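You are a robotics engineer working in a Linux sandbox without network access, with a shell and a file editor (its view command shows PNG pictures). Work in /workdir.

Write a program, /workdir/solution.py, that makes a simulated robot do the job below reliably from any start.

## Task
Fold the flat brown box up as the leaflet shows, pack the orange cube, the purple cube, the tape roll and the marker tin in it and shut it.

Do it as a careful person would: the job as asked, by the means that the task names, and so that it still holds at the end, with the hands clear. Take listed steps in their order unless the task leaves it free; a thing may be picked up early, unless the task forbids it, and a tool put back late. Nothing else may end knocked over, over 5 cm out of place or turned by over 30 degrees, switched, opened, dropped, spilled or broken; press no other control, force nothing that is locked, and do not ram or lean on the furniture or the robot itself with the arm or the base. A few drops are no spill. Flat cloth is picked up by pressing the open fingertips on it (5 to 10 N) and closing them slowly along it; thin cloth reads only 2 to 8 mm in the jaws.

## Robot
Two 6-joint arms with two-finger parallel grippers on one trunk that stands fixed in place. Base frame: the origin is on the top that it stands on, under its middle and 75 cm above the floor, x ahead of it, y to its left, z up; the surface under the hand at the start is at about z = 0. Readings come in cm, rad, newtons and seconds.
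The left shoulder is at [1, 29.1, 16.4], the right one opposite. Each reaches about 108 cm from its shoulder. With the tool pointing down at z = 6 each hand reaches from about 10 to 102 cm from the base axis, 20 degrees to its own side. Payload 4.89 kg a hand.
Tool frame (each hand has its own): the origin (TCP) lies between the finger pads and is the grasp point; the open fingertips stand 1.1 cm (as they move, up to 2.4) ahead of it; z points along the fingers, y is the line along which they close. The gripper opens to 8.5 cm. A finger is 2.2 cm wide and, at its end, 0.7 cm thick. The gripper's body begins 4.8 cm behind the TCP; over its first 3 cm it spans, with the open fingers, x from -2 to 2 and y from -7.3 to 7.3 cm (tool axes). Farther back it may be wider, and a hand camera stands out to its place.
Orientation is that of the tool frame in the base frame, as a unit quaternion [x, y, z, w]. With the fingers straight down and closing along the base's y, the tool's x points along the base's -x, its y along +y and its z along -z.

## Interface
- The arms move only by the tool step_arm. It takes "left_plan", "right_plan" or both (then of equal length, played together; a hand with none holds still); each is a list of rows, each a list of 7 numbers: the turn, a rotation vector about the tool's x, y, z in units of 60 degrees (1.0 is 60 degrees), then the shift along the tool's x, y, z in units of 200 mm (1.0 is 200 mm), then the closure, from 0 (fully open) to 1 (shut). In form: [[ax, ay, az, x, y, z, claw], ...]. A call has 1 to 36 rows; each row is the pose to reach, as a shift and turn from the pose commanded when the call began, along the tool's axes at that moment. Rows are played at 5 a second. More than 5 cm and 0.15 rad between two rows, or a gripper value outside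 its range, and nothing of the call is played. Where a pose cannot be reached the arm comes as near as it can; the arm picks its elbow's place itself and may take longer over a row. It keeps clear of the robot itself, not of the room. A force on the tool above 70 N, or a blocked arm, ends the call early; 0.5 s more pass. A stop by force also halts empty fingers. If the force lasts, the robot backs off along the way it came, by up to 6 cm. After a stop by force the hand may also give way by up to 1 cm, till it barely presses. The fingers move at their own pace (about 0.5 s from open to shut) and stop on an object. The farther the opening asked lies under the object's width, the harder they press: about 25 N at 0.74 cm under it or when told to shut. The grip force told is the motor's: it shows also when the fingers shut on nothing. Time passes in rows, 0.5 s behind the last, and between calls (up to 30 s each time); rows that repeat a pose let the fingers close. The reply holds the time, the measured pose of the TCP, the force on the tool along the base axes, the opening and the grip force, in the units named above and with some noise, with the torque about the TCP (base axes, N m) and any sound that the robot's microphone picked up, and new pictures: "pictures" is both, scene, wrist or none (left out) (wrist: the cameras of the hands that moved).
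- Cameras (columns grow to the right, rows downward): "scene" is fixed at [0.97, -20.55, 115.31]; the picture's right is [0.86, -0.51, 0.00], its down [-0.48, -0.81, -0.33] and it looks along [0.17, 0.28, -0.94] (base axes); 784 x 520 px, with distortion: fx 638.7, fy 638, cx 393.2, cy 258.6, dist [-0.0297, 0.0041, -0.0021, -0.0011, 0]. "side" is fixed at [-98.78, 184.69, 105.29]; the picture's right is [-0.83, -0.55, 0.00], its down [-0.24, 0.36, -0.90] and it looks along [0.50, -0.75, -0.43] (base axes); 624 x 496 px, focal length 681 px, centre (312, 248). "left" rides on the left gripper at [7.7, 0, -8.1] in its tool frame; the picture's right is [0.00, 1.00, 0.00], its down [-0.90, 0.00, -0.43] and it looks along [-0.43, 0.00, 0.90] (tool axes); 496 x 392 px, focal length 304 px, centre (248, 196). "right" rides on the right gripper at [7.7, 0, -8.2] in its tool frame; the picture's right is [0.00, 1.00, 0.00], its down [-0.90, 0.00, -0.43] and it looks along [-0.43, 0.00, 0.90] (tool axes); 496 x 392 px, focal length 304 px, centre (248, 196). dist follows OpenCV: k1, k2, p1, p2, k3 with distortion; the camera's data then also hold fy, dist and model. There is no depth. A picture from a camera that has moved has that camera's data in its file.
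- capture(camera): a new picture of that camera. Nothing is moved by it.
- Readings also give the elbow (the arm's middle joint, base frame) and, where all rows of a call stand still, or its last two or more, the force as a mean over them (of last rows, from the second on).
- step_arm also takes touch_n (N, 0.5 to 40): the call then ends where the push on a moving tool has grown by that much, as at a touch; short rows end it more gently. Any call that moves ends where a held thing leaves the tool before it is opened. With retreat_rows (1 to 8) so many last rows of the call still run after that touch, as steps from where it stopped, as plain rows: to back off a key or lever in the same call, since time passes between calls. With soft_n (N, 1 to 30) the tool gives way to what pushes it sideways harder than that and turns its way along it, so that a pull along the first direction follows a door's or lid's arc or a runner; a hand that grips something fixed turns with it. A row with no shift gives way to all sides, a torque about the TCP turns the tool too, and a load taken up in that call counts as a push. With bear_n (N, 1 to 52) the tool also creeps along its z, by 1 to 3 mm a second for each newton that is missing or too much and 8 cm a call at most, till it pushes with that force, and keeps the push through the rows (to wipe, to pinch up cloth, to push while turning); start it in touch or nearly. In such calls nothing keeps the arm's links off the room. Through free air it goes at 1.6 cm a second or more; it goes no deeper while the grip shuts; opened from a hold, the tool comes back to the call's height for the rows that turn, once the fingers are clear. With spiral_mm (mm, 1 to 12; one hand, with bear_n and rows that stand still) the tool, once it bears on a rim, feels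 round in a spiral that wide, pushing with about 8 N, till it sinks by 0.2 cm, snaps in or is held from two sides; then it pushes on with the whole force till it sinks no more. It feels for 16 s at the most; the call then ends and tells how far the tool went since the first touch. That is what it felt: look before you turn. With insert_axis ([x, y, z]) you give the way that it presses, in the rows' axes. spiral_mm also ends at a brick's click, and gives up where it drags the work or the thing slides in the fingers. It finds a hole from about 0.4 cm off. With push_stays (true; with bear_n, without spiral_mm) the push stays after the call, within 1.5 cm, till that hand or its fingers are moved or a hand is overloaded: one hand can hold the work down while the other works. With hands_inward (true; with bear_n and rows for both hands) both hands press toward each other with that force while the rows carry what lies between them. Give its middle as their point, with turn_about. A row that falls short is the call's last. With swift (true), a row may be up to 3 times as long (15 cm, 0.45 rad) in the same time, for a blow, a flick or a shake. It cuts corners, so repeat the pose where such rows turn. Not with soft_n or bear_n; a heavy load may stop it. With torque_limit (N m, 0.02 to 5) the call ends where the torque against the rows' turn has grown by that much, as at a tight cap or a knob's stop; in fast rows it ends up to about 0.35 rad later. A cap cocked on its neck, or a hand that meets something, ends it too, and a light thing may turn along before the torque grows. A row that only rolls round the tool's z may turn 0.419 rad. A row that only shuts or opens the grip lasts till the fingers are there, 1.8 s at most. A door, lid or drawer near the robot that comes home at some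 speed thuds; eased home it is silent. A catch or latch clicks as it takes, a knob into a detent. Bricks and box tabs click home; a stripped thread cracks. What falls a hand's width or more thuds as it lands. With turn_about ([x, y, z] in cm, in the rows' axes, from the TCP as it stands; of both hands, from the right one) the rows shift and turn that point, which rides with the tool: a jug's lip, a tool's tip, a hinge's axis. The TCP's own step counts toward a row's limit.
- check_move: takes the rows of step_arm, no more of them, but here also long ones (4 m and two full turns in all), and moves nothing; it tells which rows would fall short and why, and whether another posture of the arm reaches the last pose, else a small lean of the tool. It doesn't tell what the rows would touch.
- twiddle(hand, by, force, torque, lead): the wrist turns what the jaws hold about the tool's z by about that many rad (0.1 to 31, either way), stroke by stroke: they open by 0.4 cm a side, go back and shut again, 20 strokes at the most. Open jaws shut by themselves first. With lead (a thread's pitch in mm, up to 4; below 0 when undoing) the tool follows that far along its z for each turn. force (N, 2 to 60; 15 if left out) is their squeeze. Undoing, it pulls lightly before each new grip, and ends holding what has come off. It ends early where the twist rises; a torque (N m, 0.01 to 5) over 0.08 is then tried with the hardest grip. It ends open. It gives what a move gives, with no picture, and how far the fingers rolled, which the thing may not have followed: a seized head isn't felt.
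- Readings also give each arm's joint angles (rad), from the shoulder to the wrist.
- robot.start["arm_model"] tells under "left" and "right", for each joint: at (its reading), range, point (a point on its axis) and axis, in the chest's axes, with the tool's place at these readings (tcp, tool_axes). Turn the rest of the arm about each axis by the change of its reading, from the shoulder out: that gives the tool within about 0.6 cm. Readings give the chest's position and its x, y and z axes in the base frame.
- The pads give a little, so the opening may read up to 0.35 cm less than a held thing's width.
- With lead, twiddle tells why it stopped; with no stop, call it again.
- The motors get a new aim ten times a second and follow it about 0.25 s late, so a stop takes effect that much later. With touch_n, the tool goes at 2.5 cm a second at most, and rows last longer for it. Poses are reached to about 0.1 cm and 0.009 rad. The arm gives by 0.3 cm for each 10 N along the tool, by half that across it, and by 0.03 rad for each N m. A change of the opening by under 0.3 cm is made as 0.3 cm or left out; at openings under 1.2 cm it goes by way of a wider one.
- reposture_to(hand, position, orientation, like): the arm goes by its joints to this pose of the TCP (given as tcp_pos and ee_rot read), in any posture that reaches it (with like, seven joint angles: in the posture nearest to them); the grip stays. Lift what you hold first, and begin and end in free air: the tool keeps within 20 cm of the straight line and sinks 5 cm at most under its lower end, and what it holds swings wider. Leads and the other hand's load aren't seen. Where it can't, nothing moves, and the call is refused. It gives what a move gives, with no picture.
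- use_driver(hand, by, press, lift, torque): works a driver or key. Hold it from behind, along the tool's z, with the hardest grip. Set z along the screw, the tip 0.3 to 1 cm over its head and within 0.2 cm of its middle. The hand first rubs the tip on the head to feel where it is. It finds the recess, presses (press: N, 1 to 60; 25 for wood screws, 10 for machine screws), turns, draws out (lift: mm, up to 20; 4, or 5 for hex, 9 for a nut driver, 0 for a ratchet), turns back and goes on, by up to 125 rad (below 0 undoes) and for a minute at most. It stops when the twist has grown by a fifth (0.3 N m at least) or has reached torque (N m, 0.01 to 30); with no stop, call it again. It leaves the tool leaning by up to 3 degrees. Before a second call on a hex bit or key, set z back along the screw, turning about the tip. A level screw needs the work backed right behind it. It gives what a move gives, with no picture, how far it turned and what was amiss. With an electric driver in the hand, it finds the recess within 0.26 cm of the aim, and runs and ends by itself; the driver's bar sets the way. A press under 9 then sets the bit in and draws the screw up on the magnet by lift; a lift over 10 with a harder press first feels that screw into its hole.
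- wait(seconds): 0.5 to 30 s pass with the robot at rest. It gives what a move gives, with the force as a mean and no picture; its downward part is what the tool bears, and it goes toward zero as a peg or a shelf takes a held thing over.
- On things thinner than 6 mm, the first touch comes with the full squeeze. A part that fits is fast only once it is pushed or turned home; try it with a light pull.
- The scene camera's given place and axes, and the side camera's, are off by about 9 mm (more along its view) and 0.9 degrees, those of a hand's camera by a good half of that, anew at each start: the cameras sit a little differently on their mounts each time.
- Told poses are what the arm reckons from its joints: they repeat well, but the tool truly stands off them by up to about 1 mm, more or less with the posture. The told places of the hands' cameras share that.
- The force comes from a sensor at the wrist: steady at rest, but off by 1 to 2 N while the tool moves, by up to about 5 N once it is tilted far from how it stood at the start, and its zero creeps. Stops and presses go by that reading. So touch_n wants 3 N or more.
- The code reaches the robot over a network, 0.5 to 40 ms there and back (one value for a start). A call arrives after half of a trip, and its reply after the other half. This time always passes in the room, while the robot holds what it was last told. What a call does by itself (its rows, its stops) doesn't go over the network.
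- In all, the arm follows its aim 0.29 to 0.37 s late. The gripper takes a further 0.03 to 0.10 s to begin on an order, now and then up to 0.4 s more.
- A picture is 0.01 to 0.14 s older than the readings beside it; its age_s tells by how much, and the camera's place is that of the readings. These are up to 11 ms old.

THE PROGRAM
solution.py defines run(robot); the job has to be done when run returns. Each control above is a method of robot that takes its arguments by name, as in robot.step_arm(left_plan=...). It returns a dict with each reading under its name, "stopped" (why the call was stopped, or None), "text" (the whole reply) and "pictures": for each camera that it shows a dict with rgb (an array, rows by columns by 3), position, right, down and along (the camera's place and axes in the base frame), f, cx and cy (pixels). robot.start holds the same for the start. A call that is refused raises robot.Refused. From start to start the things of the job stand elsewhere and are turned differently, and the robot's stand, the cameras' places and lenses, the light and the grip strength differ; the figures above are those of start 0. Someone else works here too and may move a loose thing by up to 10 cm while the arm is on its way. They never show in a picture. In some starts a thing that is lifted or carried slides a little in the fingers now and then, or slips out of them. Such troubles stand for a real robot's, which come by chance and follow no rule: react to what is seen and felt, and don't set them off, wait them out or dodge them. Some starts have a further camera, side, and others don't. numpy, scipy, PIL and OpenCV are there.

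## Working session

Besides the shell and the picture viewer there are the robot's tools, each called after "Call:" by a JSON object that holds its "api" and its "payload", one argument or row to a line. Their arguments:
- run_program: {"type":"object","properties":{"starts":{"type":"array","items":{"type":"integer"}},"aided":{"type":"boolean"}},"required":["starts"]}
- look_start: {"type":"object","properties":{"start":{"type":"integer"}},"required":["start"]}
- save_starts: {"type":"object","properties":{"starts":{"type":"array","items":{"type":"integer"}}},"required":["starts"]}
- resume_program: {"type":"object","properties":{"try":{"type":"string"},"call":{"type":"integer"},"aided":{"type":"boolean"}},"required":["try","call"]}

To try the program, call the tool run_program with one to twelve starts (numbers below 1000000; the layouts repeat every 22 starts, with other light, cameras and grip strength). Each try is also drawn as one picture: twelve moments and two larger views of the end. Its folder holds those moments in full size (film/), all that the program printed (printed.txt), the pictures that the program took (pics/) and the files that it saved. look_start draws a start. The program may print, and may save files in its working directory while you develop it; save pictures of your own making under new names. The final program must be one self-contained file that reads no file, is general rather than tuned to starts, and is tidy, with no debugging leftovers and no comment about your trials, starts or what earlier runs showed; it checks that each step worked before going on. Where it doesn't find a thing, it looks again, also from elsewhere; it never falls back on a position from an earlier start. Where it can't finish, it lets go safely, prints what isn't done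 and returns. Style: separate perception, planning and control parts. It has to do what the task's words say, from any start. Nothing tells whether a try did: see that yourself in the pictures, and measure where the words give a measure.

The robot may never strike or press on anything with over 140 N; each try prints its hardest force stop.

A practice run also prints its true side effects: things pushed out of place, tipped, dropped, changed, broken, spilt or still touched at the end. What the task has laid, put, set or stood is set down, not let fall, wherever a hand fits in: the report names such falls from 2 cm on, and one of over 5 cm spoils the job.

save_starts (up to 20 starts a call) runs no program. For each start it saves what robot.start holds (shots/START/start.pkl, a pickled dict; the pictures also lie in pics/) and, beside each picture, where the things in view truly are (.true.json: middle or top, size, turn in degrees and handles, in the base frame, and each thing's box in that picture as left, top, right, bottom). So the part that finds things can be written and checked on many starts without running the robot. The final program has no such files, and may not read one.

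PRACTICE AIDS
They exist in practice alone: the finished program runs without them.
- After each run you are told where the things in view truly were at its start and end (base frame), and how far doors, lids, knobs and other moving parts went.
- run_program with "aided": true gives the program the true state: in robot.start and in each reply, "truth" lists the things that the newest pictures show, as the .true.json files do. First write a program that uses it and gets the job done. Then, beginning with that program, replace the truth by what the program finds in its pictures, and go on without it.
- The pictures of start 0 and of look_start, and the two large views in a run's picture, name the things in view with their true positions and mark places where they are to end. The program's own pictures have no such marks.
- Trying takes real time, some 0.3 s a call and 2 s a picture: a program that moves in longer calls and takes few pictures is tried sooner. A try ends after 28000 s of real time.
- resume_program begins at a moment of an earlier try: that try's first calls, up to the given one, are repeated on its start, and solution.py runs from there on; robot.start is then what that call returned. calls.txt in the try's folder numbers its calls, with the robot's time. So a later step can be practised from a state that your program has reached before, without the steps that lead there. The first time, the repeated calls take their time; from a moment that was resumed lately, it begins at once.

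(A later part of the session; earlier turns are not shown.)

```bash
cd /workdir && sed -n 1,290p src/60_folder.py
```

```text
# ======================================================================================
# Control: getting the hands and the box into place
# ======================================================================================
PARKING = np.array([[pan, lift, elbow, lift + elbow, np.pi / 2, 0.0] for pan in np.arange(-1.8, 1.5, 0.2)
                    for lift, elbow in ((-0.3, 1.75), (-0.5, 1.7), (0.1, 1.3))])


class Bench:
    """The two hands at the box. Points and orientations are given in the box's frame."""

    def __init__(self, arms, scene, eyes):
        self.arms, self.scene, self.eyes = arms, scene, eyes

    def tip(self, hand):
        return apply(np.linalg.inv(self.scene.box), self.arms.tip(hand))

    def unfolded(self, names, least=70):
        return [name for name in names if self.scene.angles[name] < least]

    def direction(self, v):
        return self.scene.box[:3, :3] @ v

    def trace(self, hand, points, R, claw=1.0, finger=0, step=0.8, settle=0, **options):
        """Takes the fingertips through points."""
        claws = np.broadcast_to(claw, len(points))
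        poses = [self.scene.box @ at_tip(p, R, c, finger) for p, c in zip(points, claws)]
        return self.arms.follow(hand, poses, claws, step, settle, **options)

    def release(self, hand):
        if self.arms.pressing[hand]:
            self.arms.withdraw(hand, 7 * Z)

    def step_aside(self, hand, busy, places=()):
        """Parks a hand clear of `busy`, the balls of the other arm's coming poses, and of the box's coming places."""
        arms = self.arms
        self.release(hand)
        parking = np.vstack([arms.joints(hand), PARKING])
        parking[:, 5] = np.clip(parking[0, 5], -2.0, 2.0)
        balls = balls_of(hand, parking, arms.claw[hand])
        rooms = [ball_gaps(balls, GUARD, each, GUARD) for each in [*np.reshape(busy, (-1, len(RADII), 3)), arms.balls(other(hand))]]
        rooms += [clearance(replace(self.scene, box=box), hand, parking, arms.claw[hand]) for box in [self.scene.box, *places]]
        room, effort = np.min(rooms, 0), np.abs(parking - parking[0])[:, :3].sum(1)
        for i in np.argsort(effort - 2 * np.minimum(room, 4))[:6]:
            if room[i] > 0 and (i == 0 or arms.travel(self.scene, hand, parking[i], arms.claw[hand])):
                return
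        raise Failed(f"the {hand} arm has no free way to step aside")

    def bring(self, hand, goal, claw, later=()):
        """Takes a hand to a pose in the base frame. The other arm makes room for it, and for `later` poses."""
        arms = self.arms
        self.release(hand)
        busy = balls_of(hand, joints_for(hand, np.array([goal, *later])), claw)
        crowded = ball_gaps(busy, GUARD, arms.balls(other(hand)), GUARD).min() < 1.0
        if not crowded and arms.travel(self.scene, hand, goal, claw):
            return
        self.step_aside(other(hand), busy)
        if not arms.travel(self.scene, hand, goal, claw):
            self.step_aside(other(hand), balls_of(hand, joint_line(arms.joints(hand), joints_for(hand, goal), 0.3), claw))
            self.reach(hand, goal, claw)

    def reach(self, hand, goal, claw=1.0):
        """Takes a hand to a pose in the base frame while the other stays where it is."""
        if not self.arms.travel(self.scene, hand, goal, claw):
            raise Failed(f"the {hand} hand has no free way to its work")

    def bring_both(self, plan, claw):
        goals = {plan.hand: (self.scene.box @ plan.work[0], claw), other(plan.hand): (self.scene.box @ plan.helps[0][0], 1.0)}
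        apart = lambda hand: ball_gaps(balls_of(hand, joints_for(hand, goals[hand][0]), 1.0), GUARD, self.arms.balls(other(hand)), GUARD)
        for first in sorted(HANDS, key=apart, reverse=True):
            self.bring(first, *goals[first])
            if self.arms.travel(self.scene, other(first), *goals[other(first)]):
                return
        raise Failed("the hands have no free way to their work")

    def back_off(self):
        """After a mishap: sets down what is carried, lets go of the box and lifts both hands."""
        arms = self.arms
        for hand in HANDS:
            self.release(hand)
        for hand in HANDS:
            if arms.carrying[hand]:
                arms.carrying[hand] = False
                if arms.width(hand) > 1.5:
                    arms.feel(hand, -arms.tip(hand)[2] * Z, step=0.4)
            if arms.width(hand) > 0.12 and arms.squeeze(hand) > 3:
                arms.grip(hand, claw_for(arms.width(hand) + 2.0))
            if arms.tip(hand)[2] < 26:
                arms.withdraw(hand, 7 * Z)

    def view(self, points, distances, hands=HANDS, elsewhere=False, shapes=()):
        """Takes one hand's camera to where it has a good view of the points; returns that hand.
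        If it is to look from `elsewhere`, the hand has to turn well away from how it stands."""
        arms = self.arms
        for hand in HANDS:
            self.release(hand)
        for attempt in range(3):
            views = []
            for hand in (hand for hand in hands if not arms.carrying[hand]):
                found = plan_views(self.scene, hand, arms.joints(hand), arms.claw[hand], arms.balls(other(hand)),
                                   points, distances, shapes)
                views += [view for view in found if not elsewhere or gap(view[2], arms.pose(hand))[1] > 1.3][:3]
            for merit, hand, goal in sorted(views, key=lambda view: -view[0]):
                if (merit > 0.45 or attempt == 2) and arms.travel(self.scene, hand, goal, arms.claw[hand]):
                    print('   view', hand, round(merit, 2), attempt)
                    return hand
            nearest = sorted(HANDS, key=lambda hand: np.linalg.norm((arms.tip(hand) - points.mean(0))[:2]))[attempt == 0]
            with suppress(Failed):
                self.step_aside(nearest, [np.linspace(points.mean(0), points.mean(0) + 60 * Z, len(RADII))])
        raise Failed("no hand gets a view")

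    def inspect(self, *outcomes):
        """Looks at the box, and updates where it lies and which of these sets of crease angles it shows."""
        angles, sights = self.scene.angles, []
        points = [box_points(angles)[::6]] + [apply(panel_frame(name, angles), edge_points(PANELS[name].outline, 1.5, 0))
                                              for outcome in outcomes[:1] for name in outcome]
        for attempt in range(4):
            hand = self.view(apply(self.scene.box, np.concatenate(points)), (34, 42, 50)[attempt // 2:],
                             elsewhere=attempt > 0, shapes=[{**angles, **outcome} for outcome in outcomes])
            sights = sights[-1:] + [self.eyes.look(hand)]
            if self.eyes.find_box(sights, outcomes, (14, 14, 48) if attempt < 2 else (24, 24, 180)):
                return
        raise Failed("the box is not seen as it should be")

    def pin(self, hand, keys, force=40.0):
        """Presses the box down with the shut fingers, from the first key pose at the second."""
        target = self.scene.box @ keys[1]
        self.arms.follow(hand, [shifted(target, 0.8 * Z)], step=1.5)
        if not self.arms.feel(hand, -1.6 * Z):
            raise Failed("there is nothing to press on")
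        self.arms.press(hand, force)
        print('   pin', self.tip(hand).round(1), keys[1][:3, 2].round(1), self.arms.force(hand))

    def slide(self, way):
        """Slides the box along a way, as far as one grip takes it."""
        arms, scene = self.arms, self.scene
        hand, keys, count, claw = plan_slide(scene, way)
        if hand is None:
            raise Failed("no hand can slide the box")
        poses = way[:count] @ keys[1]
        self.step_aside(other(hand), balls_of(hand, joints_for(hand, poses[::3]), claw), way[:count:3])
        self.bring(hand, scene.box @ keys[0], claw)
        if not self.eyes.confirm_box([hand]):
            return
        if claw:
            arms.follow(hand, [scene.box @ keys[1]], step=1.5)
            arms.follow(hand, [arms.aim[hand]] * 3, [claw_for(1.4), claw_for(0.9), 1.0], settle=1)
            if arms.width(hand) < 0.12:
                arms.withdraw(hand, 7 * Z)
                raise Failed("the wall is not between the fingers")
            if arms.follow(hand, [*poses[2::2], poses[-1]], step=2.5, settle=1, touch_n=12.0):
                print('   BUMP', arms.force(hand))
                count = 1 + np.argmin([gap(T, arms.pose(hand))[0] + 15 * gap(T, arms.pose(hand))[1] for T in poses])
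            arms.grip(hand, claw)
        else:
            self.drag(hand, way[:count], keys[1])
        scene.box = way[count - 1]
        arms.withdraw(hand, 7 * Z)

    def drag(self, hand, way, grip):
        """Drags the flat blank by friction; the fingers slip a little, so they go farther than it should."""
        arms = self.arms
        arms.follow(hand, [shifted(self.scene.box @ grip, 0.8 * Z)], step=1.5)
        if not arms.feel(hand, -1.6 * Z):
            raise Failed("there is nothing to press on")
        arms.shift(hand, -0.45 * Z, settle=2)
        sunk = (arms.aim[hand] - way[0] @ grip)[2, 3] * Z
        arms.follow(hand, shifted(way[1:] @ grip, sunk), step=1.5, settle=2)

    def tow(self, way, hand, hold):
        """Takes the box along a way by the lid that a hand holds."""
        self.step_aside(other(hand), balls_of(hand, joints_for(hand, way[::3] @ hold), 1.0), way[::3])
        self.arms.follow(hand, way[1:] @ hold, step=1.2, settle=2)
        self.scene.box = way[-1]

    def make_room(self, strokes_for, holding=None):
        """Moves the box, if need be, to where one of the strokes has room. Returns the plan."""
        scene, goal = self.scene, None
        for _ in range(10):
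            strokes, table = strokes_for(), Table(scene, holding)
            plans = [plan_stroke(scene, stroke) for stroke in strokes if table.room_at(scene.box[None], stroke.points)[0] > -0.3]
            plan = max(filter(None, plans), key=lambda plan: plan.score, default=None)
            if plan is not None and plan.score > 1.0:
                return plan
            table.explore()
            if goal is None or not np.isfinite(table.effort[goal[1]]):
                goal = table.best_of(strokes)
            if plan is not None and plan.room > min(0.2, goal[2].room - 0.3) and plan.score > goal[2].score - 0.5:
                return plan
            print('  move to', table.place(goal[1])[:2, 3], yaw_of(table.place(goal[1])).round(), 'for', goal[2].stroke.name, round(goal[2].room, 1))
            if holding:
                self.tow(table.way_to(goal[1]), *holding)
            else:
                self.slide(table.way_to(goal[1]))
                self.inspect()
        raise Failed("the box does not come to a place with room to work")

    def take_up(self, strokes_for, claw=1.0):
        """Makes room for one of the strokes and brings both hands there. Returns the plan."""
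        for _ in range(4):
            plan = self.make_room(strokes_for)
            print('plan', plan.stroke.name, plan.hand, round(plan.room, 1), round(plan.score, 1), 'off', plan.offset, 'z', plan.work[0][:3, 2].round(1), 't', round(self.arms.reply['time_s']))
            self.bring_both(plan, claw)
            if self.eyes.confirm_box(HANDS):
                return plan
            self.inspect()
        raise Failed("the box does not stay where it was seen")


# ======================================================================================
# Control: the folds
# ======================================================================================
class Folder(Bench):
    """Carries out the planned strokes."""

    def find_edge(self, hand, R, flap, offset, deg):
        """Feels for the edge of a flap that stands at about this angle, and returns the angle that it has.
        A flap that is a little off the table meets the fingers' thicker part, so they try again higher up."""
        arms, inward = self.arms, self.direction(-flap.outward)
        edge = flap_point(flap, offset, *flap.length * heading(deg)[:2])
        self.trace(hand, [edge * [1, 1, 0] + 1.6 * flap.outward + 0.6 * Z], R, step=2.0, settle=3)
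        zero, beyond = arms.force(hand), lambda: (self.tip(hand) - edge) @ flap.outward
        on_table = arms.feel(hand, -1.2 * Z)
        if self.tip(hand)[2] > 0.26:
            raise Failed("the card's edge is not where it was seen")
        if edge[2] > 0.3 or not on_table:
            arms.shift(hand, (edge[2] - np.interp(deg, [8, 14], [0.25, 0.9]) - self.tip(hand)[2]) * Z)
        while arms.feel(hand, (beyond() + 0.1) * inward, 6.0) and beyond() > FINGER + 0.24 and deg < 10:
            arms.follow(hand, [shifted(arms.aim[hand], by - 0.3 * inward) for by in (0 * Z, 0.25 * Z)], settle=1)
            deg += np.degrees(0.3 / flap.length)
            print('   higher', self.tip(hand).round(2), deg)
        arms.shift(hand, 0.1 * inward - 0.03 * Z, settle=2)
        while beyond() > -0.3:
            push = arms.force(hand) - zero
            missing = 14.5 - deg / 5 + push @ inward + 0.6 * max(push[2], 0)
            print('   edge', self.tip(hand).round(2), (self.scene.box[:3, :3].T @ push).round(1))
            if missing < 1.0:
                return deg
            arms.shift(hand, min(0.025 * missing + 0.03, 0.2) * inward, settle=2)
        raise Failed("the card's edge is not where it was seen")

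    def fold_flap(self, plan, hold):
        """Bears on a flap's edge, so that friction takes it along, folds it over and holds it while the crease sets."""
        hand, name, R = plan.hand, plan.stroke.name, plan.work[0][:3, :3]
        flap, peak, start = FLAPS[name], PEAKS[name.split()[-1]], max(self.scene.angles[name], 0.0)
        self.pin(other(hand), plan.helps[0], 47.0)
        if start > 30:
            edge = flap_point(flap, plan.offset, *flap.length * heading(start)[:2]) + FINGER * flap.outward - 0.9 * Z
            self.trace(hand, [edge + 2.0 * flap.outward], R, step=2.0)
        else:
            start = self.find_edge(hand, R, flap, plan.offset, start)
            edge = apply(np.linalg.inv(self.scene.box) @ self.arms.aim[hand], [0, 0, tip_ahead(1.0)])
        swept = [(flap.length - 0.45) * (heading(deg) - heading(start)) for deg in np.arange(start, 101, 5)]
        point = lambda deg: pressing_point(flap, plan.offset, deg)
        self.trace(hand, [edge + out * flap.outward + up * Z for out, up, _ in swept]
                   + [point(deg) for deg in np.linspace(100, peak, 7)], R)
        self.arms.wait(hold)
        self.eyes.check(self.scene, 'peak', hand)
        clear = flap_point(flap, plan.offset, 4.0 if name == "inner" else 3.0, flap.length - 1.0)
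        self.trace(hand, [point(deg) for deg in (peak - 20, 100)] + [clear, clear + 5 * Z], R, step=1.5)
        self.scene.angles[name] = 0.55 * peak

    def fold_ear(self, plan):
        hand, name, R = plan.hand, plan.stroke.name, plan.work[0][:3, :3]
        self.pin(other(hand), plan.helps[0])
        path = ear_path(name, self.scene.angles, R, 16)
        self.trace(hand, path[:1], R, step=2.0, settle=1)
        if self.trace(hand, path[1:], R, touch_n=12.0):
            raise Failed("the ear is caught")
        self.arms.wait(2.5)
        self.scene.angles[name] = 84
        self.eyes.check(self.scene, 'peak', hand)
        self.trace(hand, [*path[-2:7:-1], path[8] + 6 * Z], R, step=1.5)

    def raise_front(self, plan):
        """Bends the inner wall up, takes it between the fingers and pulls the front wall up by it."""
        hand, R = plan.hand, plan.work[0][:3, :3]
        self.fold_flap(plan, 0.5)
        self.arms.press(other(hand), 25.0)
        self.trace(hand, [(0, -16.2, 9), (0, -16.2, 2.3)], R, 0.25, step=2.0)
        self.trace(hand, [(0, -15.55, 2.3)], R, 1.0, step=0.15, settle=2)
        self.eyes.check(self.scene, 'pinched', hand)
        if self.arms.width(hand) < 0.12:
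            raise Failed("the inner wall is not between the fingers")
        arc = [(0, -9.9 - 5.65 * cos, 2.3 + 5.65 * sin) for cos, sin, _ in map(heading, np.linspace(0, 91, 14))]
        self.trace(hand, arc, R)
        self.arms.wait(2.0)
        self.trace(hand, [(0, -11.0, 7.8), (0, -12.5, 8), (0, -12.5, 13)], R, [1.0, 0.1, 0.1], step=1.0)
        self.scene.angles.update(front=47, inner=23)

    def roll_inner(self, plan):
```

```bash
cd /workdir && sed -n 290,545p src/60_folder.py
```

```text
    def roll_inner(self, plan):
        """Pushes the inner wall over the ears, pinches it to the front wall and presses its tabs home."""
        arms, hand, helper, x, R = self.arms, plan.hand, other(plan.hand), plan.offset, plan.work[0][:3, :3]
        clicks = arms.clicks
        self.pin(helper, plan.helps[0])
        self.trace(hand, [(x, -17, 7.5)], R, step=2.0)
        arc = [(x, -10.2 + 3.4 * sin - 0.5 * cos, 5.6 + 3.0 * cos + 0.3 * sin) for cos, sin, _ in map(heading, range(15, 96, 10))]
        self.trace(hand, [(x, -12, 8), (x, -10.7, 8.4), *arc], R)
        self.eyes.check(self.scene, 'arc', hand)
        inside, wide = int(np.sign(R[1, 1])), claw_for(5.0)
        self.trace(hand, [(x, -6.2, 6.3)] * 8, R, np.linspace(1, wide, 8), inside)
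        self.trace(hand, [(x, -5.6, 4.0), (x, -5.6, 2.0)], R, wide, inside, step=0.4)
        self.eyes.check(self.scene, 'down', hand)
        pinch = lambda widths: self.trace(hand, [(x, -10.1 + max(w, 0.95) / 2, 2.0) for w in widths], R,
                                          [claw_for(w) for w in widths], step=0.2, settle=3)
        pinch((3.5, 2.5, 1.8))
        self.eyes.check(self.scene, 'pinch', hand)
        self.release(helper)
        for width in (1.3, 1.0, 0.7, 0.0):
            pinch((width,))
        self.eyes.check(self.scene, 'pinched', hand)
        self.scene.angles.update(front=90, rim=90, inner=90)
        self.latch(hand, shifted(plan.helps[1], [0, 0.2, 0.3]), clicks + 2)
        arms.grip(hand, claw_for(3.0))
        arms.withdraw(hand, 9 * Z)

    def latch(self, pincher, keys, clicks):
        """Presses on the rim while the pinch is eased and renewed, until the tabs have clicked and the rim is level."""
        arms, hand = self.arms, other(pincher)
        self.reach(hand, self.scene.box @ keys[0])
        for _ in range(3):
            self.pin(hand, keys, 46.0)
            for width in (1.3, 1.0, 0.0) * 3:
                arms.grip(pincher, claw_for(width))
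            self.eyes.check(self.scene, 'ratchet', hand)
            astray = max(RIM_Y - self.tip(hand)[1], 0.0)
            self.release(hand)
            if arms.clicks >= clicks and astray < 0.3:
                return
            keys = shifted(keys, 0.4 * astray * Y)

    def ride(self, plan):
        """Bears on the lid's far edge with the inside of the rear finger and so swings the lid up.
        Returns the hand's orientation without the lean that the ride adds."""
        arms, hand, box = self.arms, plan.hand, self.scene.box
        points, leans = riding_way(self.scene.angles)
        R = turn(X, leans[0]) @ plan.work[0][:3, :3]
        poses = np.array([box @ riding_pose(R, point + plan.offset * X, lean) for point, lean in zip(points, leans)])
        self.pin(other(hand), plan.helps[0])
        arms.follow(hand, [box @ plan.work[1]], step=2.0, settle=1)
        if not arms.feel(hand, -0.7 * Z):
            droop = np.interp(apply(box, points[0])[0], [TABLE_REAR - 20, TABLE_REAR - 9], [1.0, -0.05])
            arms.shift(hand, -droop * Z)
        arms.shift(hand, self.direction(-2.0 * Y), step=0.5, settle=1)
        t=arms.feel(hand, self.direction(-1.6 * Y), 5.0); print('   bears',t,box[:3,:3].T@(arms.aim[hand]-poses[0])[:3,3])
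        found = (arms.aim[hand] - poses[0])[:3, 3] + self.direction(-0.05 * Y)
        self.eyes.check(self.scene, 'on', hand)
        fading = np.clip(np.linspace(1.5, -1.5, len(poses)), 0, 1)[:, None]
        arms.follow(hand, shifted(poses, fading * found), step=1.5, settle=2)
        self.eyes.check(self.scene, 'ridden', hand)
        return R

    def take_lid(self, hand, poses):
        """Squeezes the flap to the upright lid, which folds it, and takes hold of both."""
        arms = self.arms
        for goal, (*_, width) in zip(poses, SQUEEZING):
            arms.follow(hand, [self.scene.box @ goal], claw_for(width), step=0.4, settle=2)
            if arms.width(hand) > width + 0.7:
                raise Failed("the flap does not fold between the fingers")
        for _ in range(3):
            arms.grip(hand, 1.0)
            print('   grip', arms.width(hand), arms.squeeze(hand))
            if arms.squeeze(hand) > 10:
                break
            arms.grip(hand, claw_for(1.3))
        self.check_lid(hand)

    def check_lid(self, holder):
        if not 0.45 < self.arms.width(holder) < 1.6:
            raise Failed("the lid is not between the fingers")

    def grip_height(self, hand, R, x):
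        """How far above its usual place the hand holds the lid. A lid that a raised back wall bears gives way
        as the fingers slide down it, so it is pushed on until the wall lies on the table."""
        if not stands_up(self.scene.angles):
            return 0.0
        usual = self.scene.box @ raising_pose(R, x, 0)
        self.arms.follow(hand, [shifted(usual, -0.5 * Z)], step=0.2, touch_n=12.0)
        print('   height', (self.arms.pose(hand) - usual)[:3, 3], self.arms.force(hand))
        return (self.arms.pose(hand) - usual)[2, 3] + 0.1

    def raise_back(self, hand, R, x, higher):
        """Stands the back wall up by the held lid, pulls both straight and keeps them so while their creases set.
        Returns by how much the fingers have slid up the lid."""
        arms, squeeze = self.arms, self.arms.squeeze(hand)
        poses = shifted([self.scene.box @ raising_pose(R, x, back, squeeze) for back in range(4, 83, 6)], higher * Z)
        arms.follow(hand, poses, step=0.3, settle=2)
        pulled = 0.0
        while pulled < 1.4 and arms.force(hand)[2] > -4.0:
            print('   pull', pulled, arms.force(hand), arms.width(hand))
            arms.shift(hand, 0.25 * Z, settle=2)
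            pulled += 0.25
        arms.wait(8.0)
        self.eyes.check(self.scene, 'back up', hand)
        slid = max(pulled - 0.4, 0.0)
        arms.follow(hand, shifted(poses[-4:-3], slid * Z), step=0.7)
        return slid

    def fold_back_and_wings(self, plan):
        """Takes hold of the lid, stands the back wall up by it, and holds it while the other hand folds its wings."""
        arms, scene, hand = self.arms, self.scene, plan.hand
        R = self.ride(plan)
        try:
            arms.press(other(hand), 25.0)
            self.take_lid(hand, squeezing_poses(R, plan.offset, scene.angles))
            higher = self.grip_height(hand, R, plan.offset)
            higher += self.raise_back(hand, R, plan.offset, higher)
            hold = shifted(plan.work[-1], higher * HELD_AXES @ Z)
            arms.follow(hand, [scene.box @ hold], step=0.7, settle=1)
            scene.angles.update(HELD)
            self.release(other(hand))
            self.eyes.check(self.scene, 'held', hand)
            for _ in range(4):
                self.check_lid(hand)
                strokes = [wing_stroke(name, scene.angles, hand, hold) for name in self.unfolded(WINGS)]
                if strokes:
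                    self.fold_wing(self.make_room(lambda: strokes, (hand, hold)))
        finally:
            scene.angles.update(LET_GO)
            arms.follow(hand, [arms.aim[hand]] * 4, [claw_for(width) for width in (2.0, 3.5, 5.0, 7.0)], settle=3)
            arms.withdraw(hand, 7 * Z)

    def fold_wing(self, plan):
        """Folds a wing of the held lid. The push twists the lid in its grip and pries that open,
        so the holding hand turns against it by as much as its opening tells."""
        arms, holder, name, keys = self.arms, plan.hand, plan.stroke.name, plan.helps[0]
        hand, sign, R = other(holder), SIGN[name.split()[0]], keys[0][:3, :3]
        print('wing', name, round(plan.room, 1), round(plan.score, 1), 't', round(self.arms.reply['time_s']))
        held, width, firm = arms.aim[holder], arms.width(holder), name != self.scene.slack_wing
        peak = PEAKS["wing" if firm else "slack wing"]
        point, pivot, twist = lambda deg: wing_point(sign, R, deg), arms.tip(holder), 0.0
        self.reach(hand, self.scene.box @ keys[0])
        self.check_lid(holder)
        self.trace(hand, [point(-25)], R, step=1.5, settle=3)
        zero, stages, up = arms.force(hand), (-25, 10, 22, 33, 44, 56, 72, 90, peak), self.direction(HELD_AXES @ Z)
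        for start, end in zip(stages, stages[1:]):
            shares = np.minimum(np.arange(1, (end - start) // 6 + 4) / ((end - start) // 6 + 1), 1)
            pried = np.degrees(np.clip(arms.width(holder) - width, 0, 0.7) / 2.2)
            wanted = (pried + 4.0) * np.interp(end, [0, 30, 56, 90], [0, 1, 1, 0])
            arms.play(hand, [(self.scene.box @ at_tip(point(start + share * (end - start)), R), 1.0) for share in shares],
                      [(hinge(pivot, up, sign * (twist + share * (wanted - twist))) @ held, 1.0) for share in shares])
            twist = wanted
            print('      ', end, round(twist, 1), arms.width(holder), np.linalg.norm(arms.force(hand) - zero).round(1), end='')
        arms.follow(holder, [held], step=0.5, settle=1)
        if firm:
            self.eyes.check(self.scene, 'wing', hand)
            t=arms.feel(hand, self.direction(HELD_AXES @ [-0.3 * sign, 0.7, 0]), 9.0); print('   deeper',t,arms.width(holder),np.linalg.norm(arms.force(hand) - zero).round(1))
        arms.wait(14.0 if firm else 5.0)
        resists = np.linalg.norm(arms.force(hand) - zero) > 2.4
        print('   wing push', np.linalg.norm(arms.force(hand) - zero).round(1)); self.eyes.check(self.scene, 'wing', hand)
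        self.scene.angles[name] = (FIRM_WING if firm else SLACK_WING) * resists
        way_back = np.array([*map(point, range(peak - 15, 70, -15)), point(75) + [3 * sign, -3, 2]])
        self.trace(hand, way_back + (not resists) * 2.5 * HELD_AXES @ Z, R, step=1.5)

    def push_lid(self, hand, way):
        for poses in np.split(way, range(5, len(way), 5)):
            if self.arms.follow(hand, self.scene.box @ poses, step=0.8, touch_n=15.0):
                raise Failed("the lid is caught")
            self.eyes.check(self.scene, 'push', hand)

    def shut(self, plan):
        """Pushes the lid up and over from behind, tucks its slack wing in and presses it down."""
        arms, hand, helper, x, R = self.arms, plan.hand, other(plan.hand), plan.offset, plan.work[0][:3, :3]
        self.pin(helper, plan.helps[0], 35.0)
        self.push_lid(hand, standing_way(R, x, self.scene.angles))
        arms.wait(5.0)
        self.push_lid(hand, shutting_way(R, x, TUCKING))
        self.scene.angles.update(back=87, lid=60)
        self.release(helper)
        above, fence = self.scene.box @ plan.helps[1]
        self.reach(helper, above)
        arms.follow(helper, [fence], step=1.5)
        self.push_lid(hand, shutting_way(R, x, SHUTTING))
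        arms.feel(hand, -0.9 * Z, 5.0)
        arms.wait(6.0)
        self.eyes.check(self.scene, 'shut', hand)
        arms.withdraw(hand, 7 * Z)
        arms.withdraw(helper, self.direction([0, -2, 7]))
        arms.wait(10.0)


# ======================================================================================
# Control: the packing
# ======================================================================================
class Packer(Bench):
    """Carries the goods into the box."""

    def take(self, plan):
        """Takes a good up where it is seen from just above."""
        arms, scene, hand, name = self.arms, self.scene, plan.hand, plan.stroke.name
        width, planned = GOODS[name].width, scene.goods[name]
        self.bring(hand, plan.offset[0], claw_for(width + 2.5), scene.box @ plan.work)
        if not self.eyes.find_good([self.eyes.look(hand)], name, planned, 1.5) or gap(planned, scene.goods[name])[1] > 0.3:
            raise Failed(f"the {name} is no longer where it was seen")
        grasp = scene.goods[name] @ np.linalg.inv(planned) @ plan.offset[1]
        arms.follow(hand, [shifted(grasp, 4.5 * Z)], step=1.5)
        if arms.follow(hand, [grasp], step=0.45, settle=1, touch_n=8.0):
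            raise Failed(f"the fingers do not pass the {name}")
        arms.grip(hand, 1.0)
        print('   took', name, arms.width(hand), arms.squeeze(hand), arms.force(hand))
        if abs(arms.width(hand) - width) > 0.7:
            arms.grip(hand, claw_for(width + 2.5))
            raise Failed(f"the {name} is not between the fingers")
        scene.forget(name)
        arms.carrying[hand] = True
        arms.shift(hand, 9 * Z, step=1.5)

    def put(self, plan):
        """Sets the held good down in the box."""
        arms, scene, hand, name = self.arms, self.scene, plan.hand, plan.stroke.name
        width = GOODS[name].width
        self.bring(hand, scene.box @ plan.work[0], 1.0)
        if not self.eyes.confirm_box([hand]):
            self.inspect()
            self.bring(hand, scene.box @ plan.work[0], 1.0)
        if abs(arms.width(hand) - width) > 0.7:
            raise Failed(f"the {name} slipped out of the fingers")
        arms.follow(hand, [scene.box @ shifted(plan.work[1], 2.0 * Z)], step=1.5, settle=1)
        arms.feel(hand, -2.6 * Z, 4.0, 0.2)
        print('   put', name, self.tip(hand), arms.width(hand), arms.force(hand))
        arms.carrying[hand] = False
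        arms.grip(hand, claw_for(width + 1.2))
        spot = planar(*arms.tip(hand)[:2], 0)
        arms.withdraw(hand, 9 * Z)
        if not self.eyes.find_good([self.eyes.look(hand)], name, spot, 5):
            raise Failed(f"the {name} is not where it was set down")

    def search(self, name, near):
        """Looks for a good near a pose, then in the box and on the tray, then all over the table."""
        self.scene.forget(name)
        wide = [planar(x, y, 0) for y in (0, -30, 30, -60, 60) for x in (15, 42)]
        for k, place in enumerate([near, self.scene.box, self.scene.tray, near, *wide]):
            with suppress(Failed):
                hand = self.view(apply(place, ring(11.0, 2.0, 12)), (28, 36), elsewhere=k == 3)
                if self.eyes.find_good([self.eyes.look(hand)], name, place, 20):
                    return
        raise Failed(f"the {name} is nowhere to be seen")

    def count_goods(self):
        """Makes sure that all goods lie in the box."""
        sight = self.eyes.look(self.view(apply(self.scene.box, ring(9.0, 2.0, 12, True)), (28, 36)))
        for name in [name for name in GOODS if not self.eyes.find_good([sight], name, self.scene.box, 11)]:
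            self.search(name, self.scene.box)
```

```bash
cd /workdir && cat src/20_perception.py
```

```text
# ======================================================================================
# Perception: pictures
# ======================================================================================
POST_BALLS = np.concatenate([np.linspace([*a, radius], [*b, radius], 2 + int(np.linalg.norm(np.subtract(b, a)) / 2.5))
                             for a, b, radius in POST])


def hidden_by(eye, points, balls, radii):
    """Which points lie behind some ball as seen from each eye."""
    rays, offsets = points - eye[..., None, :], balls - eye[..., None, :]
    lengths = np.linalg.norm(rays, axis=-1)[..., None]
    along = rays @ np.swapaxes(offsets, -1, -2) / lengths
    aside = (offsets ** 2).sum(-1)[..., None, :] - along ** 2
    return ((aside < radii ** 2) & (along > 2.5) & (along < lengths)).any(-1)


def grown(mask, pixels):
    """A mask grown, or shrunk, by so many pixels."""
    disc = cv2.getStructuringElement(cv2.MORPH_ELLIPSE, (2 * abs(pixels) + 1,) * 2)
    return (cv2.dilate if pixels > 0 else cv2.erode)(mask.astype(np.uint8), disc) > 0


class Sight:
    """A picture from a hand's camera: its pose, its colours against the table's, and what the robot hides."""

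    def __init__(self, hand, picture, mount, arm_balls, neutral=None):
        self.hand, rgb = hand, picture["rgb"]
        self.pose = pose(picture["position"], np.column_stack([picture[k] for k in ("right", "down", "along")])) @ mount
        self.f, self.centre = picture["f"], np.array([picture["cx"], picture["cy"]], np.float32)
        if picture.get("dist") is not None:
            lens = lambda fy: np.array([[self.f, 0, self.centre[0]], [0, fy, self.centre[1]], [0, 0, 1]])
            rgb = cv2.undistort(rgb, lens(picture["fy"]), np.array(picture["dist"], float), None, lens(self.f))
        self.hidden = self.robot_mask(rgb.shape[:2], arm_balls)
        red, green, blue = np.moveaxis(np.log(cv2.GaussianBlur(rgb.astype(np.float32), (0, 0), 0.8) + 4), -1, 0)
        light, tints = (red + green + blue) / 3, np.array([red - blue, green - (red + blue) / 2])
        white = np.percentile(light[~self.hidden], 85)
        self.neutral = np.median(tints[:, ~self.hidden & (light > white - 0.1)], 1) if neutral is None else neutral
        self.light, (self.warmth, self.greenness) = light - white, tints - self.neutral[:, None, None]

    def robot_mask(self, shape, arm_balls):
        rows, columns = np.mgrid[1.5:shape[0]:4, 1.5:shape[1]:4]
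        rays = np.stack([columns - self.centre[0], rows - self.centre[1], self.f + 0 * rows], -1).reshape(-1, 3)
        balls = np.concatenate([*arm_balls, POST_BALLS[:, :3]])
        radii = np.concatenate([RADII + 0.3 + 0.7 * ~GRIPPER] * len(arm_balls) + [POST_BALLS[:, 3] + 1.0])
        mask = hidden_by(self.pose[:3, 3], apply(self.pose, rays), balls, radii).reshape(rows.shape)
        return grown(cv2.resize(mask.astype(np.uint8), shape[::-1], interpolation=cv2.INTER_NEAREST), 4)

    def local(self, points):
        return (points - self.pose[:3, 3]) @ self.pose[:3, :3]

    def pixels(self, local):
        return local[..., :2] * (self.f / np.maximum(local[..., 2:], 0.5)) + self.centre

    def read(self, image, pixels):
        """The image's values at some pixels; zero beyond its border."""
        padded, at = np.pad(image, 1), np.clip(pixels + 1.5, 0, np.add(image.shape[::-1], 1)).astype(int)
        return padded[at[..., 1], at[..., 0]]

    def shadow(self, solids):
        """The mask that some convex solids cover, each given by points on its edges."""
        mask = np.zeros(self.hidden.shape, np.uint8)
        for points in map(self.local, solids):
            points = points[points[:, 2] > 2]
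            if len(points) > 2:
                cv2.fillConvexPoly(mask, cv2.convexHull((4 * self.pixels(points)).round().astype(np.int32)), 1, shift=2)
        return mask > 0

    def evidence(self, mask, unknown=False):
        """+1 where the mask holds, -1 where it does not, and 0 where that cannot be seen."""
        return (2 * mask.astype(np.float32) - 1) * ~(self.hidden | unknown)


# ======================================================================================
# Perception: finding things by their colours
# ======================================================================================
# A pattern is a set of points on and around a thing, each with a sign: whether its colour shows there.
# A perfect match counts 1; `least` is what a match must count.
Pattern = namedtuple("Pattern", "points signs colour least")


def ring(radii, z, count, square=False):
    """Points on an ellipse or a rectangle."""
    around = np.array([heading(deg)[:2] for deg in np.linspace(0, 360, count, endpoint=False)])
    around = np.clip(around * 1.5, -1, 1) if square else around
    return np.column_stack([around * radii, np.full(count, z)])


def pattern(on, off, colour, least, share=0.5):
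    """`share` is the weight of the points on the thing."""
    on, off = np.concatenate(on), np.concatenate(off)
    signs = np.repeat([share / len(on), (share - 1) / len(off)], [len(on), len(off)])
    return Pattern(np.concatenate([on, off]), signs, colour, least)


def leaflet_pattern():
    """The leaflet's four pictures in full brown."""
    board = np.array([-Y, LEAFLET_UP, LEAFLET_FACE])
    prints = [(-9.8, 4.7, 5.2, 3.3), (10.5, 4.5, 3.8, 3.7), (-15.1, 21.6, 4.0, 1.5), (15.6, 14.3, 4.0, 2.1)]
    rings = lambda wider: [(ring(np.add(half, wider), 0, 12) + [u, v, 0]) @ board for u, v, *half in prints]
    return pattern(rings(-1.0), rings(1.2), lambda sight: sight.warmth > 0.3, 0.5)


def cube_pattern(colour):
    return pattern([ring(1.55, 3.4, 24, True)], [ring(1.0, 3.4, 16, True), ring(2.2, 3.4, 8, True)], colour, 0.5)


def plain_and_pale(sight):
    """Where a sight shows an even, pale surface. Fine print is overlooked."""
    light = cv2.morphologyEx(sight.light, cv2.MORPH_CLOSE, np.ones((7, 7), np.uint8))
    edges = np.hypot(*np.gradient(light)) + 0.5 * np.hypot(*np.gradient(sight.warmth)) > 0.037
    return ~grown(edges, 1) & (sight.light > -0.7) & (np.abs(sight.warmth) < 0.2)


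PATTERNS = {
    "leaflet": leaflet_pattern(),
    "tray": pattern([ring(TRAY_SIZE / 2 - 1.2, 0.8, 36, True)], [ring(TRAY_SIZE / 2 + 1.5, 0.8, 36, True)],
                    lambda sight: (sight.warmth < -0.12) & (sight.light < -0.4), 0.6),
    "orange cube": cube_pattern(lambda sight: sight.warmth - 2 * sight.greenness > 0.75),
    "purple cube": cube_pattern(lambda sight: (sight.greenness < -0.17) & (sight.warmth < 0.1)),
    "tape roll": pattern([ring(2.1, 1.9, 16), ring(1.8, 1.9, 16)], [ring(1.1, 1.9, 16), ring(3.0, 1.9, 16)],
                         lambda sight: sight.warmth < -0.6, 0.48, 0.68),
    "marker tin": pattern([ring(2.1, 2.9, 16), ring(1.4, 2.9, 16)], [ring(2.9, 2.9, 16), ring(3.4, 2.9, 16)],
                          lambda sight: (sight.light > -1.4) & (np.abs(sight.warmth) < 0.17), 0.74),
    "marker tin on the table": pattern([ring(1.8, 2.9, 16), ring(1.0, 2.9, 16)], [ring(2.45, 2.9, 24)], plain_and_pale, 0.73),
}


def lattice_scores(sights, images, points, signs, frame, axes):
    """How well signed points agree with the sights' evidence in each pose of a lattice (x, y, yaw) about a frame."""
    offsets = np.stack(np.meshgrid(axes[0], axes[1], [0], indexing="ij"), -1).reshape(-1, 1, 3)
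    scores = np.zeros((len(offsets), len(axes[2])))
    for (sight, image), (k, yaw) in product(zip(sights, images), enumerate(axes[2])):
        turned = sight.local(apply(frame, points @ turn(Z, yaw).T)).astype(np.float32)
        scores[:, k] += sight.read(image, sight.pixels(turned + (offsets @ sight.pose[:3, :3]).astype(np.float32))) @ signs
    return scores.reshape([len(axis) for axis in axes])


def best_poses(sights, images, points, signs, frame, spans, steps, count=1):
    """The poses at the highest peaks of those scores."""
    axes = [step * np.arange(-(span // step), span // step + 1) for span, step in zip(spans, steps)]
    scores = lattice_scores(sights, images, points, signs, frame, axes)
    peaks = np.argwhere(scores == ndimage.maximum_filter(scores, 5))
    peaks = peaks[np.argsort(-scores[tuple(peaks.T)], kind="stable")[:count]]
    return [shifted(frame, [axes[0][i], axes[1][j], 0]) @ planar(0, 0, axes[2][k]) for i, j, k in peaks]


def find_pattern(sights, name, frame, spans, steps):
    """The pose of a thing near a frame, judged by the sights that show that place; None if it is not there."""
    points, signs, colour, least = PATTERNS[name]
    images, best = [sight.evidence(colour(sight)) for sight in sights], (None, least)
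    soft = lambda cm: [cv2.GaussianBlur(image, (0, 0), cm * sight.f / sight.pose[2, 3]) for sight, image in zip(sights, images)]
    for rough in best_poses(sights, soft(steps[0] / 4), points, signs, frame, spans, steps, 3):
        fine = best_poses(sights, soft(steps[0] / 4), points, signs, rough, np.minimum(spans, steps), np.divide(steps, 5))[0]
        values = np.array([sight.read(image, sight.pixels(sight.local(apply(fine, points)))) for sight, image in zip(sights, images)])
        seen = np.abs(values) @ np.abs(signs)
        match = (values @ signs)[seen > 0.6].sum() / max(seen[seen > 0.6].sum(), 0.8)
        best = max(best, (fine, match), key=lambda entry: entry[1])
    print('   pattern', name, round(best[1], 2))
    return best[0]


# ======================================================================================
# Perception: the box, by its outline against the table
# ======================================================================================
SLABS = {name: np.concatenate([edge_points(panel.outline, 3.0, z) for z in (0, CARD)]) for name, panel in PANELS.items()}
Outline = namedtuple("Outline", "sight evidence distance")
Fit = namedtuple("Fit", "box angles mounts agreement length overlap")


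def lineage(name):
    return [name] + lineage(PANELS[name].parent) if name else []


def card_outline(sight, leaflet):
    """Where a sight shows card, and each pixel's signed distance from the card's edge."""
    card = grown(grown(sight.warmth > 0.17, 1), -1)
    unknown = sight.hidden | (sight.shadow([apply(leaflet, LEAFLET_SOLID)]) if leaflet is not None else False)
    card = card[tuple(ndimage.distance_transform_edt(unknown, return_distances=False, return_indices=True))]
    depth = lambda mask: np.clip(cv2.distanceTransform(mask.astype(np.uint8), cv2.DIST_L2, 5) - 0.5, 0, 300)
    return Outline(sight, sight.evidence(card, unknown), cv2.GaussianBlur(depth(~card) - depth(card), (0, 0), 1.0))


def rim_misfits(outline, slabs):
    """Points on the model's outline in a sight: their places, their panels' numbers, the normals of the planes
    that graze them from the camera, how far they lie outside the card that is seen, and a pixel's size there."""
    sight, edges = outline.sight, [np.zeros((0, 7))]
    for number, corners in enumerate(map(sight.local, slabs)):
        corners = corners[corners[:, 2] > 2]
        if len(corners) > 2:
            hull = corners[cv2.convexHull(sight.pixels(corners).astype(np.float32), returnPoints=False)[:, 0]]
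            edges.append(np.column_stack([hull, np.roll(hull, -1, 0) - hull, np.full(len(hull), number)]))
    starts, sides, panels = np.split(np.concatenate(edges), [3, 6], 1)
    planes, counts = np.cross(sides, starts), (np.linalg.norm(sides, axis=1) / 0.5).round().astype(int)
    planes /= np.linalg.norm(planes[:, :2], axis=1, keepdims=True) + 1e-9
    edge = np.repeat(np.arange(len(starts)), counts)
    points = starts[edge] + sides[edge] * ((np.arange(len(edge)) - (np.cumsum(counts) - counts)[edge] + 0.5) / counts[edge])[:, None]
    kept = np.ones(len(edge), bool)
    for probes, depth in ((points, 0.03), (points + 0.5 * planes[edge] * [1, 1, 0], 0.0)):
        kept &= sight.read(outline.evidence, sight.pixels(probes)) != 0
        kept &= (np.maximum.reduceat(probes @ planes.T, np.unique(panels, return_index=True)[1], 1) > -depth).all(1)
    points, edge, scale = points[kept], edge[kept], points[kept, 2] / sight.f
    misfits = ndimage.map_coordinates(outline.distance, sight.pixels(points).T[::-1], order=1, mode="nearest") * scale
    return apply(sight.pose, points), panels[edge, 0].astype(int), planes[edge] @ sight.pose[:3, :3].T, misfits, scale


def fit_box(outlines, box, angles, spreads, sway=10.0, loose_mounts=False):
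    """Fits the box's outline to what is seen. Its pose may change by about `sway`, the creases in `spreads` by
    about so many degrees, and the hand cameras' mounts if they are loose. The card's edge may seem a little off."""
    names, told = list(spreads), [outline.sight.pose for outline in outlines]
    carried = np.array([[name in lineage(panel) for name in names] for panel in PANELS], float)
    priors = np.array([sway, sway, 3 * sway, 0.7, *spreads.values()] + [0.5 if loose_mounts else 1e-6] * 12)
    x, rad = np.zeros(len(priors)), np.pi / 180
    for reach in (3.0, 3.0, 2.0, 1.5, 1.0, 0.7, 0.5, 0.4, 0.3, 0.25, 0.2, 0.2, 0.2):
        placed = shifted(box, [*x[:2], 0]) @ planar(0, 0, x[2])
        bent = {**angles, **{name: angles[name] + change for name, change in zip(names, x[4:])}}
        mounts = {hand: pose(m[:3], Rotation.from_rotvec(rad * m[3:]).as_matrix()) for hand, m in zip(HANDS, x[-12:].reshape(2, 6))}
        frames = {name: placed @ panel_frame(name, bent) for name in PANELS}
        slabs, rows, misfits = [apply(frames[name], SLABS[name]) for name in PANELS], [], []
        for outline, start in zip(outlines, told):
            eye = outline.sight.pose = start @ mounts[outline.sight.hand]
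            points, panels, normals, misfit, scale = rim_misfits(outline, slabs)
            about = lambda point: rad * np.cross(points - point, normals)
            creases = [about(apply(frames[name], PANELS[name].point)) @ frames[name][:3, :3] @ PANELS[name].axis for name in names]
            camera = -np.column_stack([normals @ eye[:3, :3], about(eye[:3, 3]) @ eye[:3, :3]])
            rows.append(np.column_stack([normals[:, :2], about(placed[:3, 3])[:, 2], scale,
                                         np.reshape(creases, (len(names), len(points))).T * carried[panels],
                                         *(camera * (outline.sight.hand == hand) for hand in HANDS)]))
            misfits.append(misfit + scale * x[3])
        rows, misfits = np.concatenate(rows), np.concatenate(misfits)
        weighted = rows.T / (1 + (misfits / reach) ** 2) ** 2 / max(0.3, reach) ** 2
        x -= np.linalg.solve(weighted @ rows + np.diag(priors ** -2), weighted @ misfits + x / priors ** 2)
    overlap = sum(outline.evidence[outline.sight.shadow(slabs)].sum() for outline in outlines)
    for outline, start in zip(outlines, told):
        outline.sight.pose = start
    card = sum((outline.evidence > 0).sum() for outline in outlines)
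    return Fit(placed, bent, mounts, (np.abs(misfits) < 0.35).sum() / max(len(misfits), 1), len(misfits) / 2, overlap / max(card, 1))


def box_candidates(outlines, angles, frame, spans, count):
    """Poses near a frame in which the box would cover much of the card that is seen."""
    points = np.concatenate([apply(panel_frame(name, angles), edge_points(middle + share * (panel.outline - middle), 5.0, CARD))
                             for name, panel in PANELS.items() for middle in [panel.outline.mean(0)]
                             for share in ((0.85, 0.4) if name in ("floor", "lid") else (0.6,))])
    return best_poses([outline.sight for outline in outlines], [outline.evidence for outline in outlines],
                      points, np.ones(len(points)), frame, spans, (2, 2, 8), count)


# ======================================================================================
# Perception: whatever else stands on the table
# ======================================================================================
class Clutter:
    """A map of the table's taken cells. What stands on them counts as `height` tall."""
    XS, YS = np.arange(-20.0, 100), np.arange(-110.0, 110)

    def __init__(self, taken, height):
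        self.height, self.distances = height, np.minimum(ndimage.distance_transform_edt(~taken), 99.0) - 0.5

    def cleared(self, middle, radius):
        """The map with the cells round a place left free."""
        return Clutter((self.distances < 0) & (np.linalg.norm(GROUND - middle, axis=-1) > radius), self.height)

    def distance(self, points):
        cells = np.moveaxis(points[..., :2] - [self.XS[0], self.YS[0]], -1, 0).reshape(2, -1)
        aside = ndimage.map_coordinates(self.distances, cells, order=1, mode="nearest").reshape(points.shape[:-1])
        above = points[..., 2] - self.height
        return np.where(above > 0, np.hypot(np.maximum(aside, 0), above), aside)


GROUND = np.stack(np.meshgrid(Clutter.XS, Clutter.YS, [0.0], indexing="ij"), -1)[:, :, 0]


def find_clutter(sights, known):
    """Maps the places that sharp edges enclose in most sights of them. `known` are solids that explain theirs."""
    taken, seen = np.zeros((2, *GROUND.shape[:2]))
    for sight in sights:
        light = cv2.GaussianBlur(np.maximum(sight.light, -1.5), (0, 0), 1.2)
        unknown = sight.hidden | grown(sight.shadow(known), 9)
        tape = grown((sight.warmth < -0.6) & (sight.light > -1.2), 7)
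        things = ((np.hypot(*np.gradient(light)) > 0.035) | (light < -1.3)) & ~unknown & ~tape
        things = ndimage.binary_fill_holes(grown(things, 5))
        local = sight.local(GROUND)
        weight = sight.read(~unknown, sight.pixels(local)) * (sight.pose[2, 3] / np.linalg.norm(local, axis=-1)) ** 4
        taken, seen = taken + weight * sight.read(things, sight.pixels(local)), seen + weight
    clear_of_robot = (GROUND[..., 0] > TABLE_REAR + 3) & (rod_distance(GROUND, footprints(9.0)) > 4.5)
    return Clutter((taken > 0.6 * seen) & (seen > 0.05) & clear_of_robot, 9.0)
```

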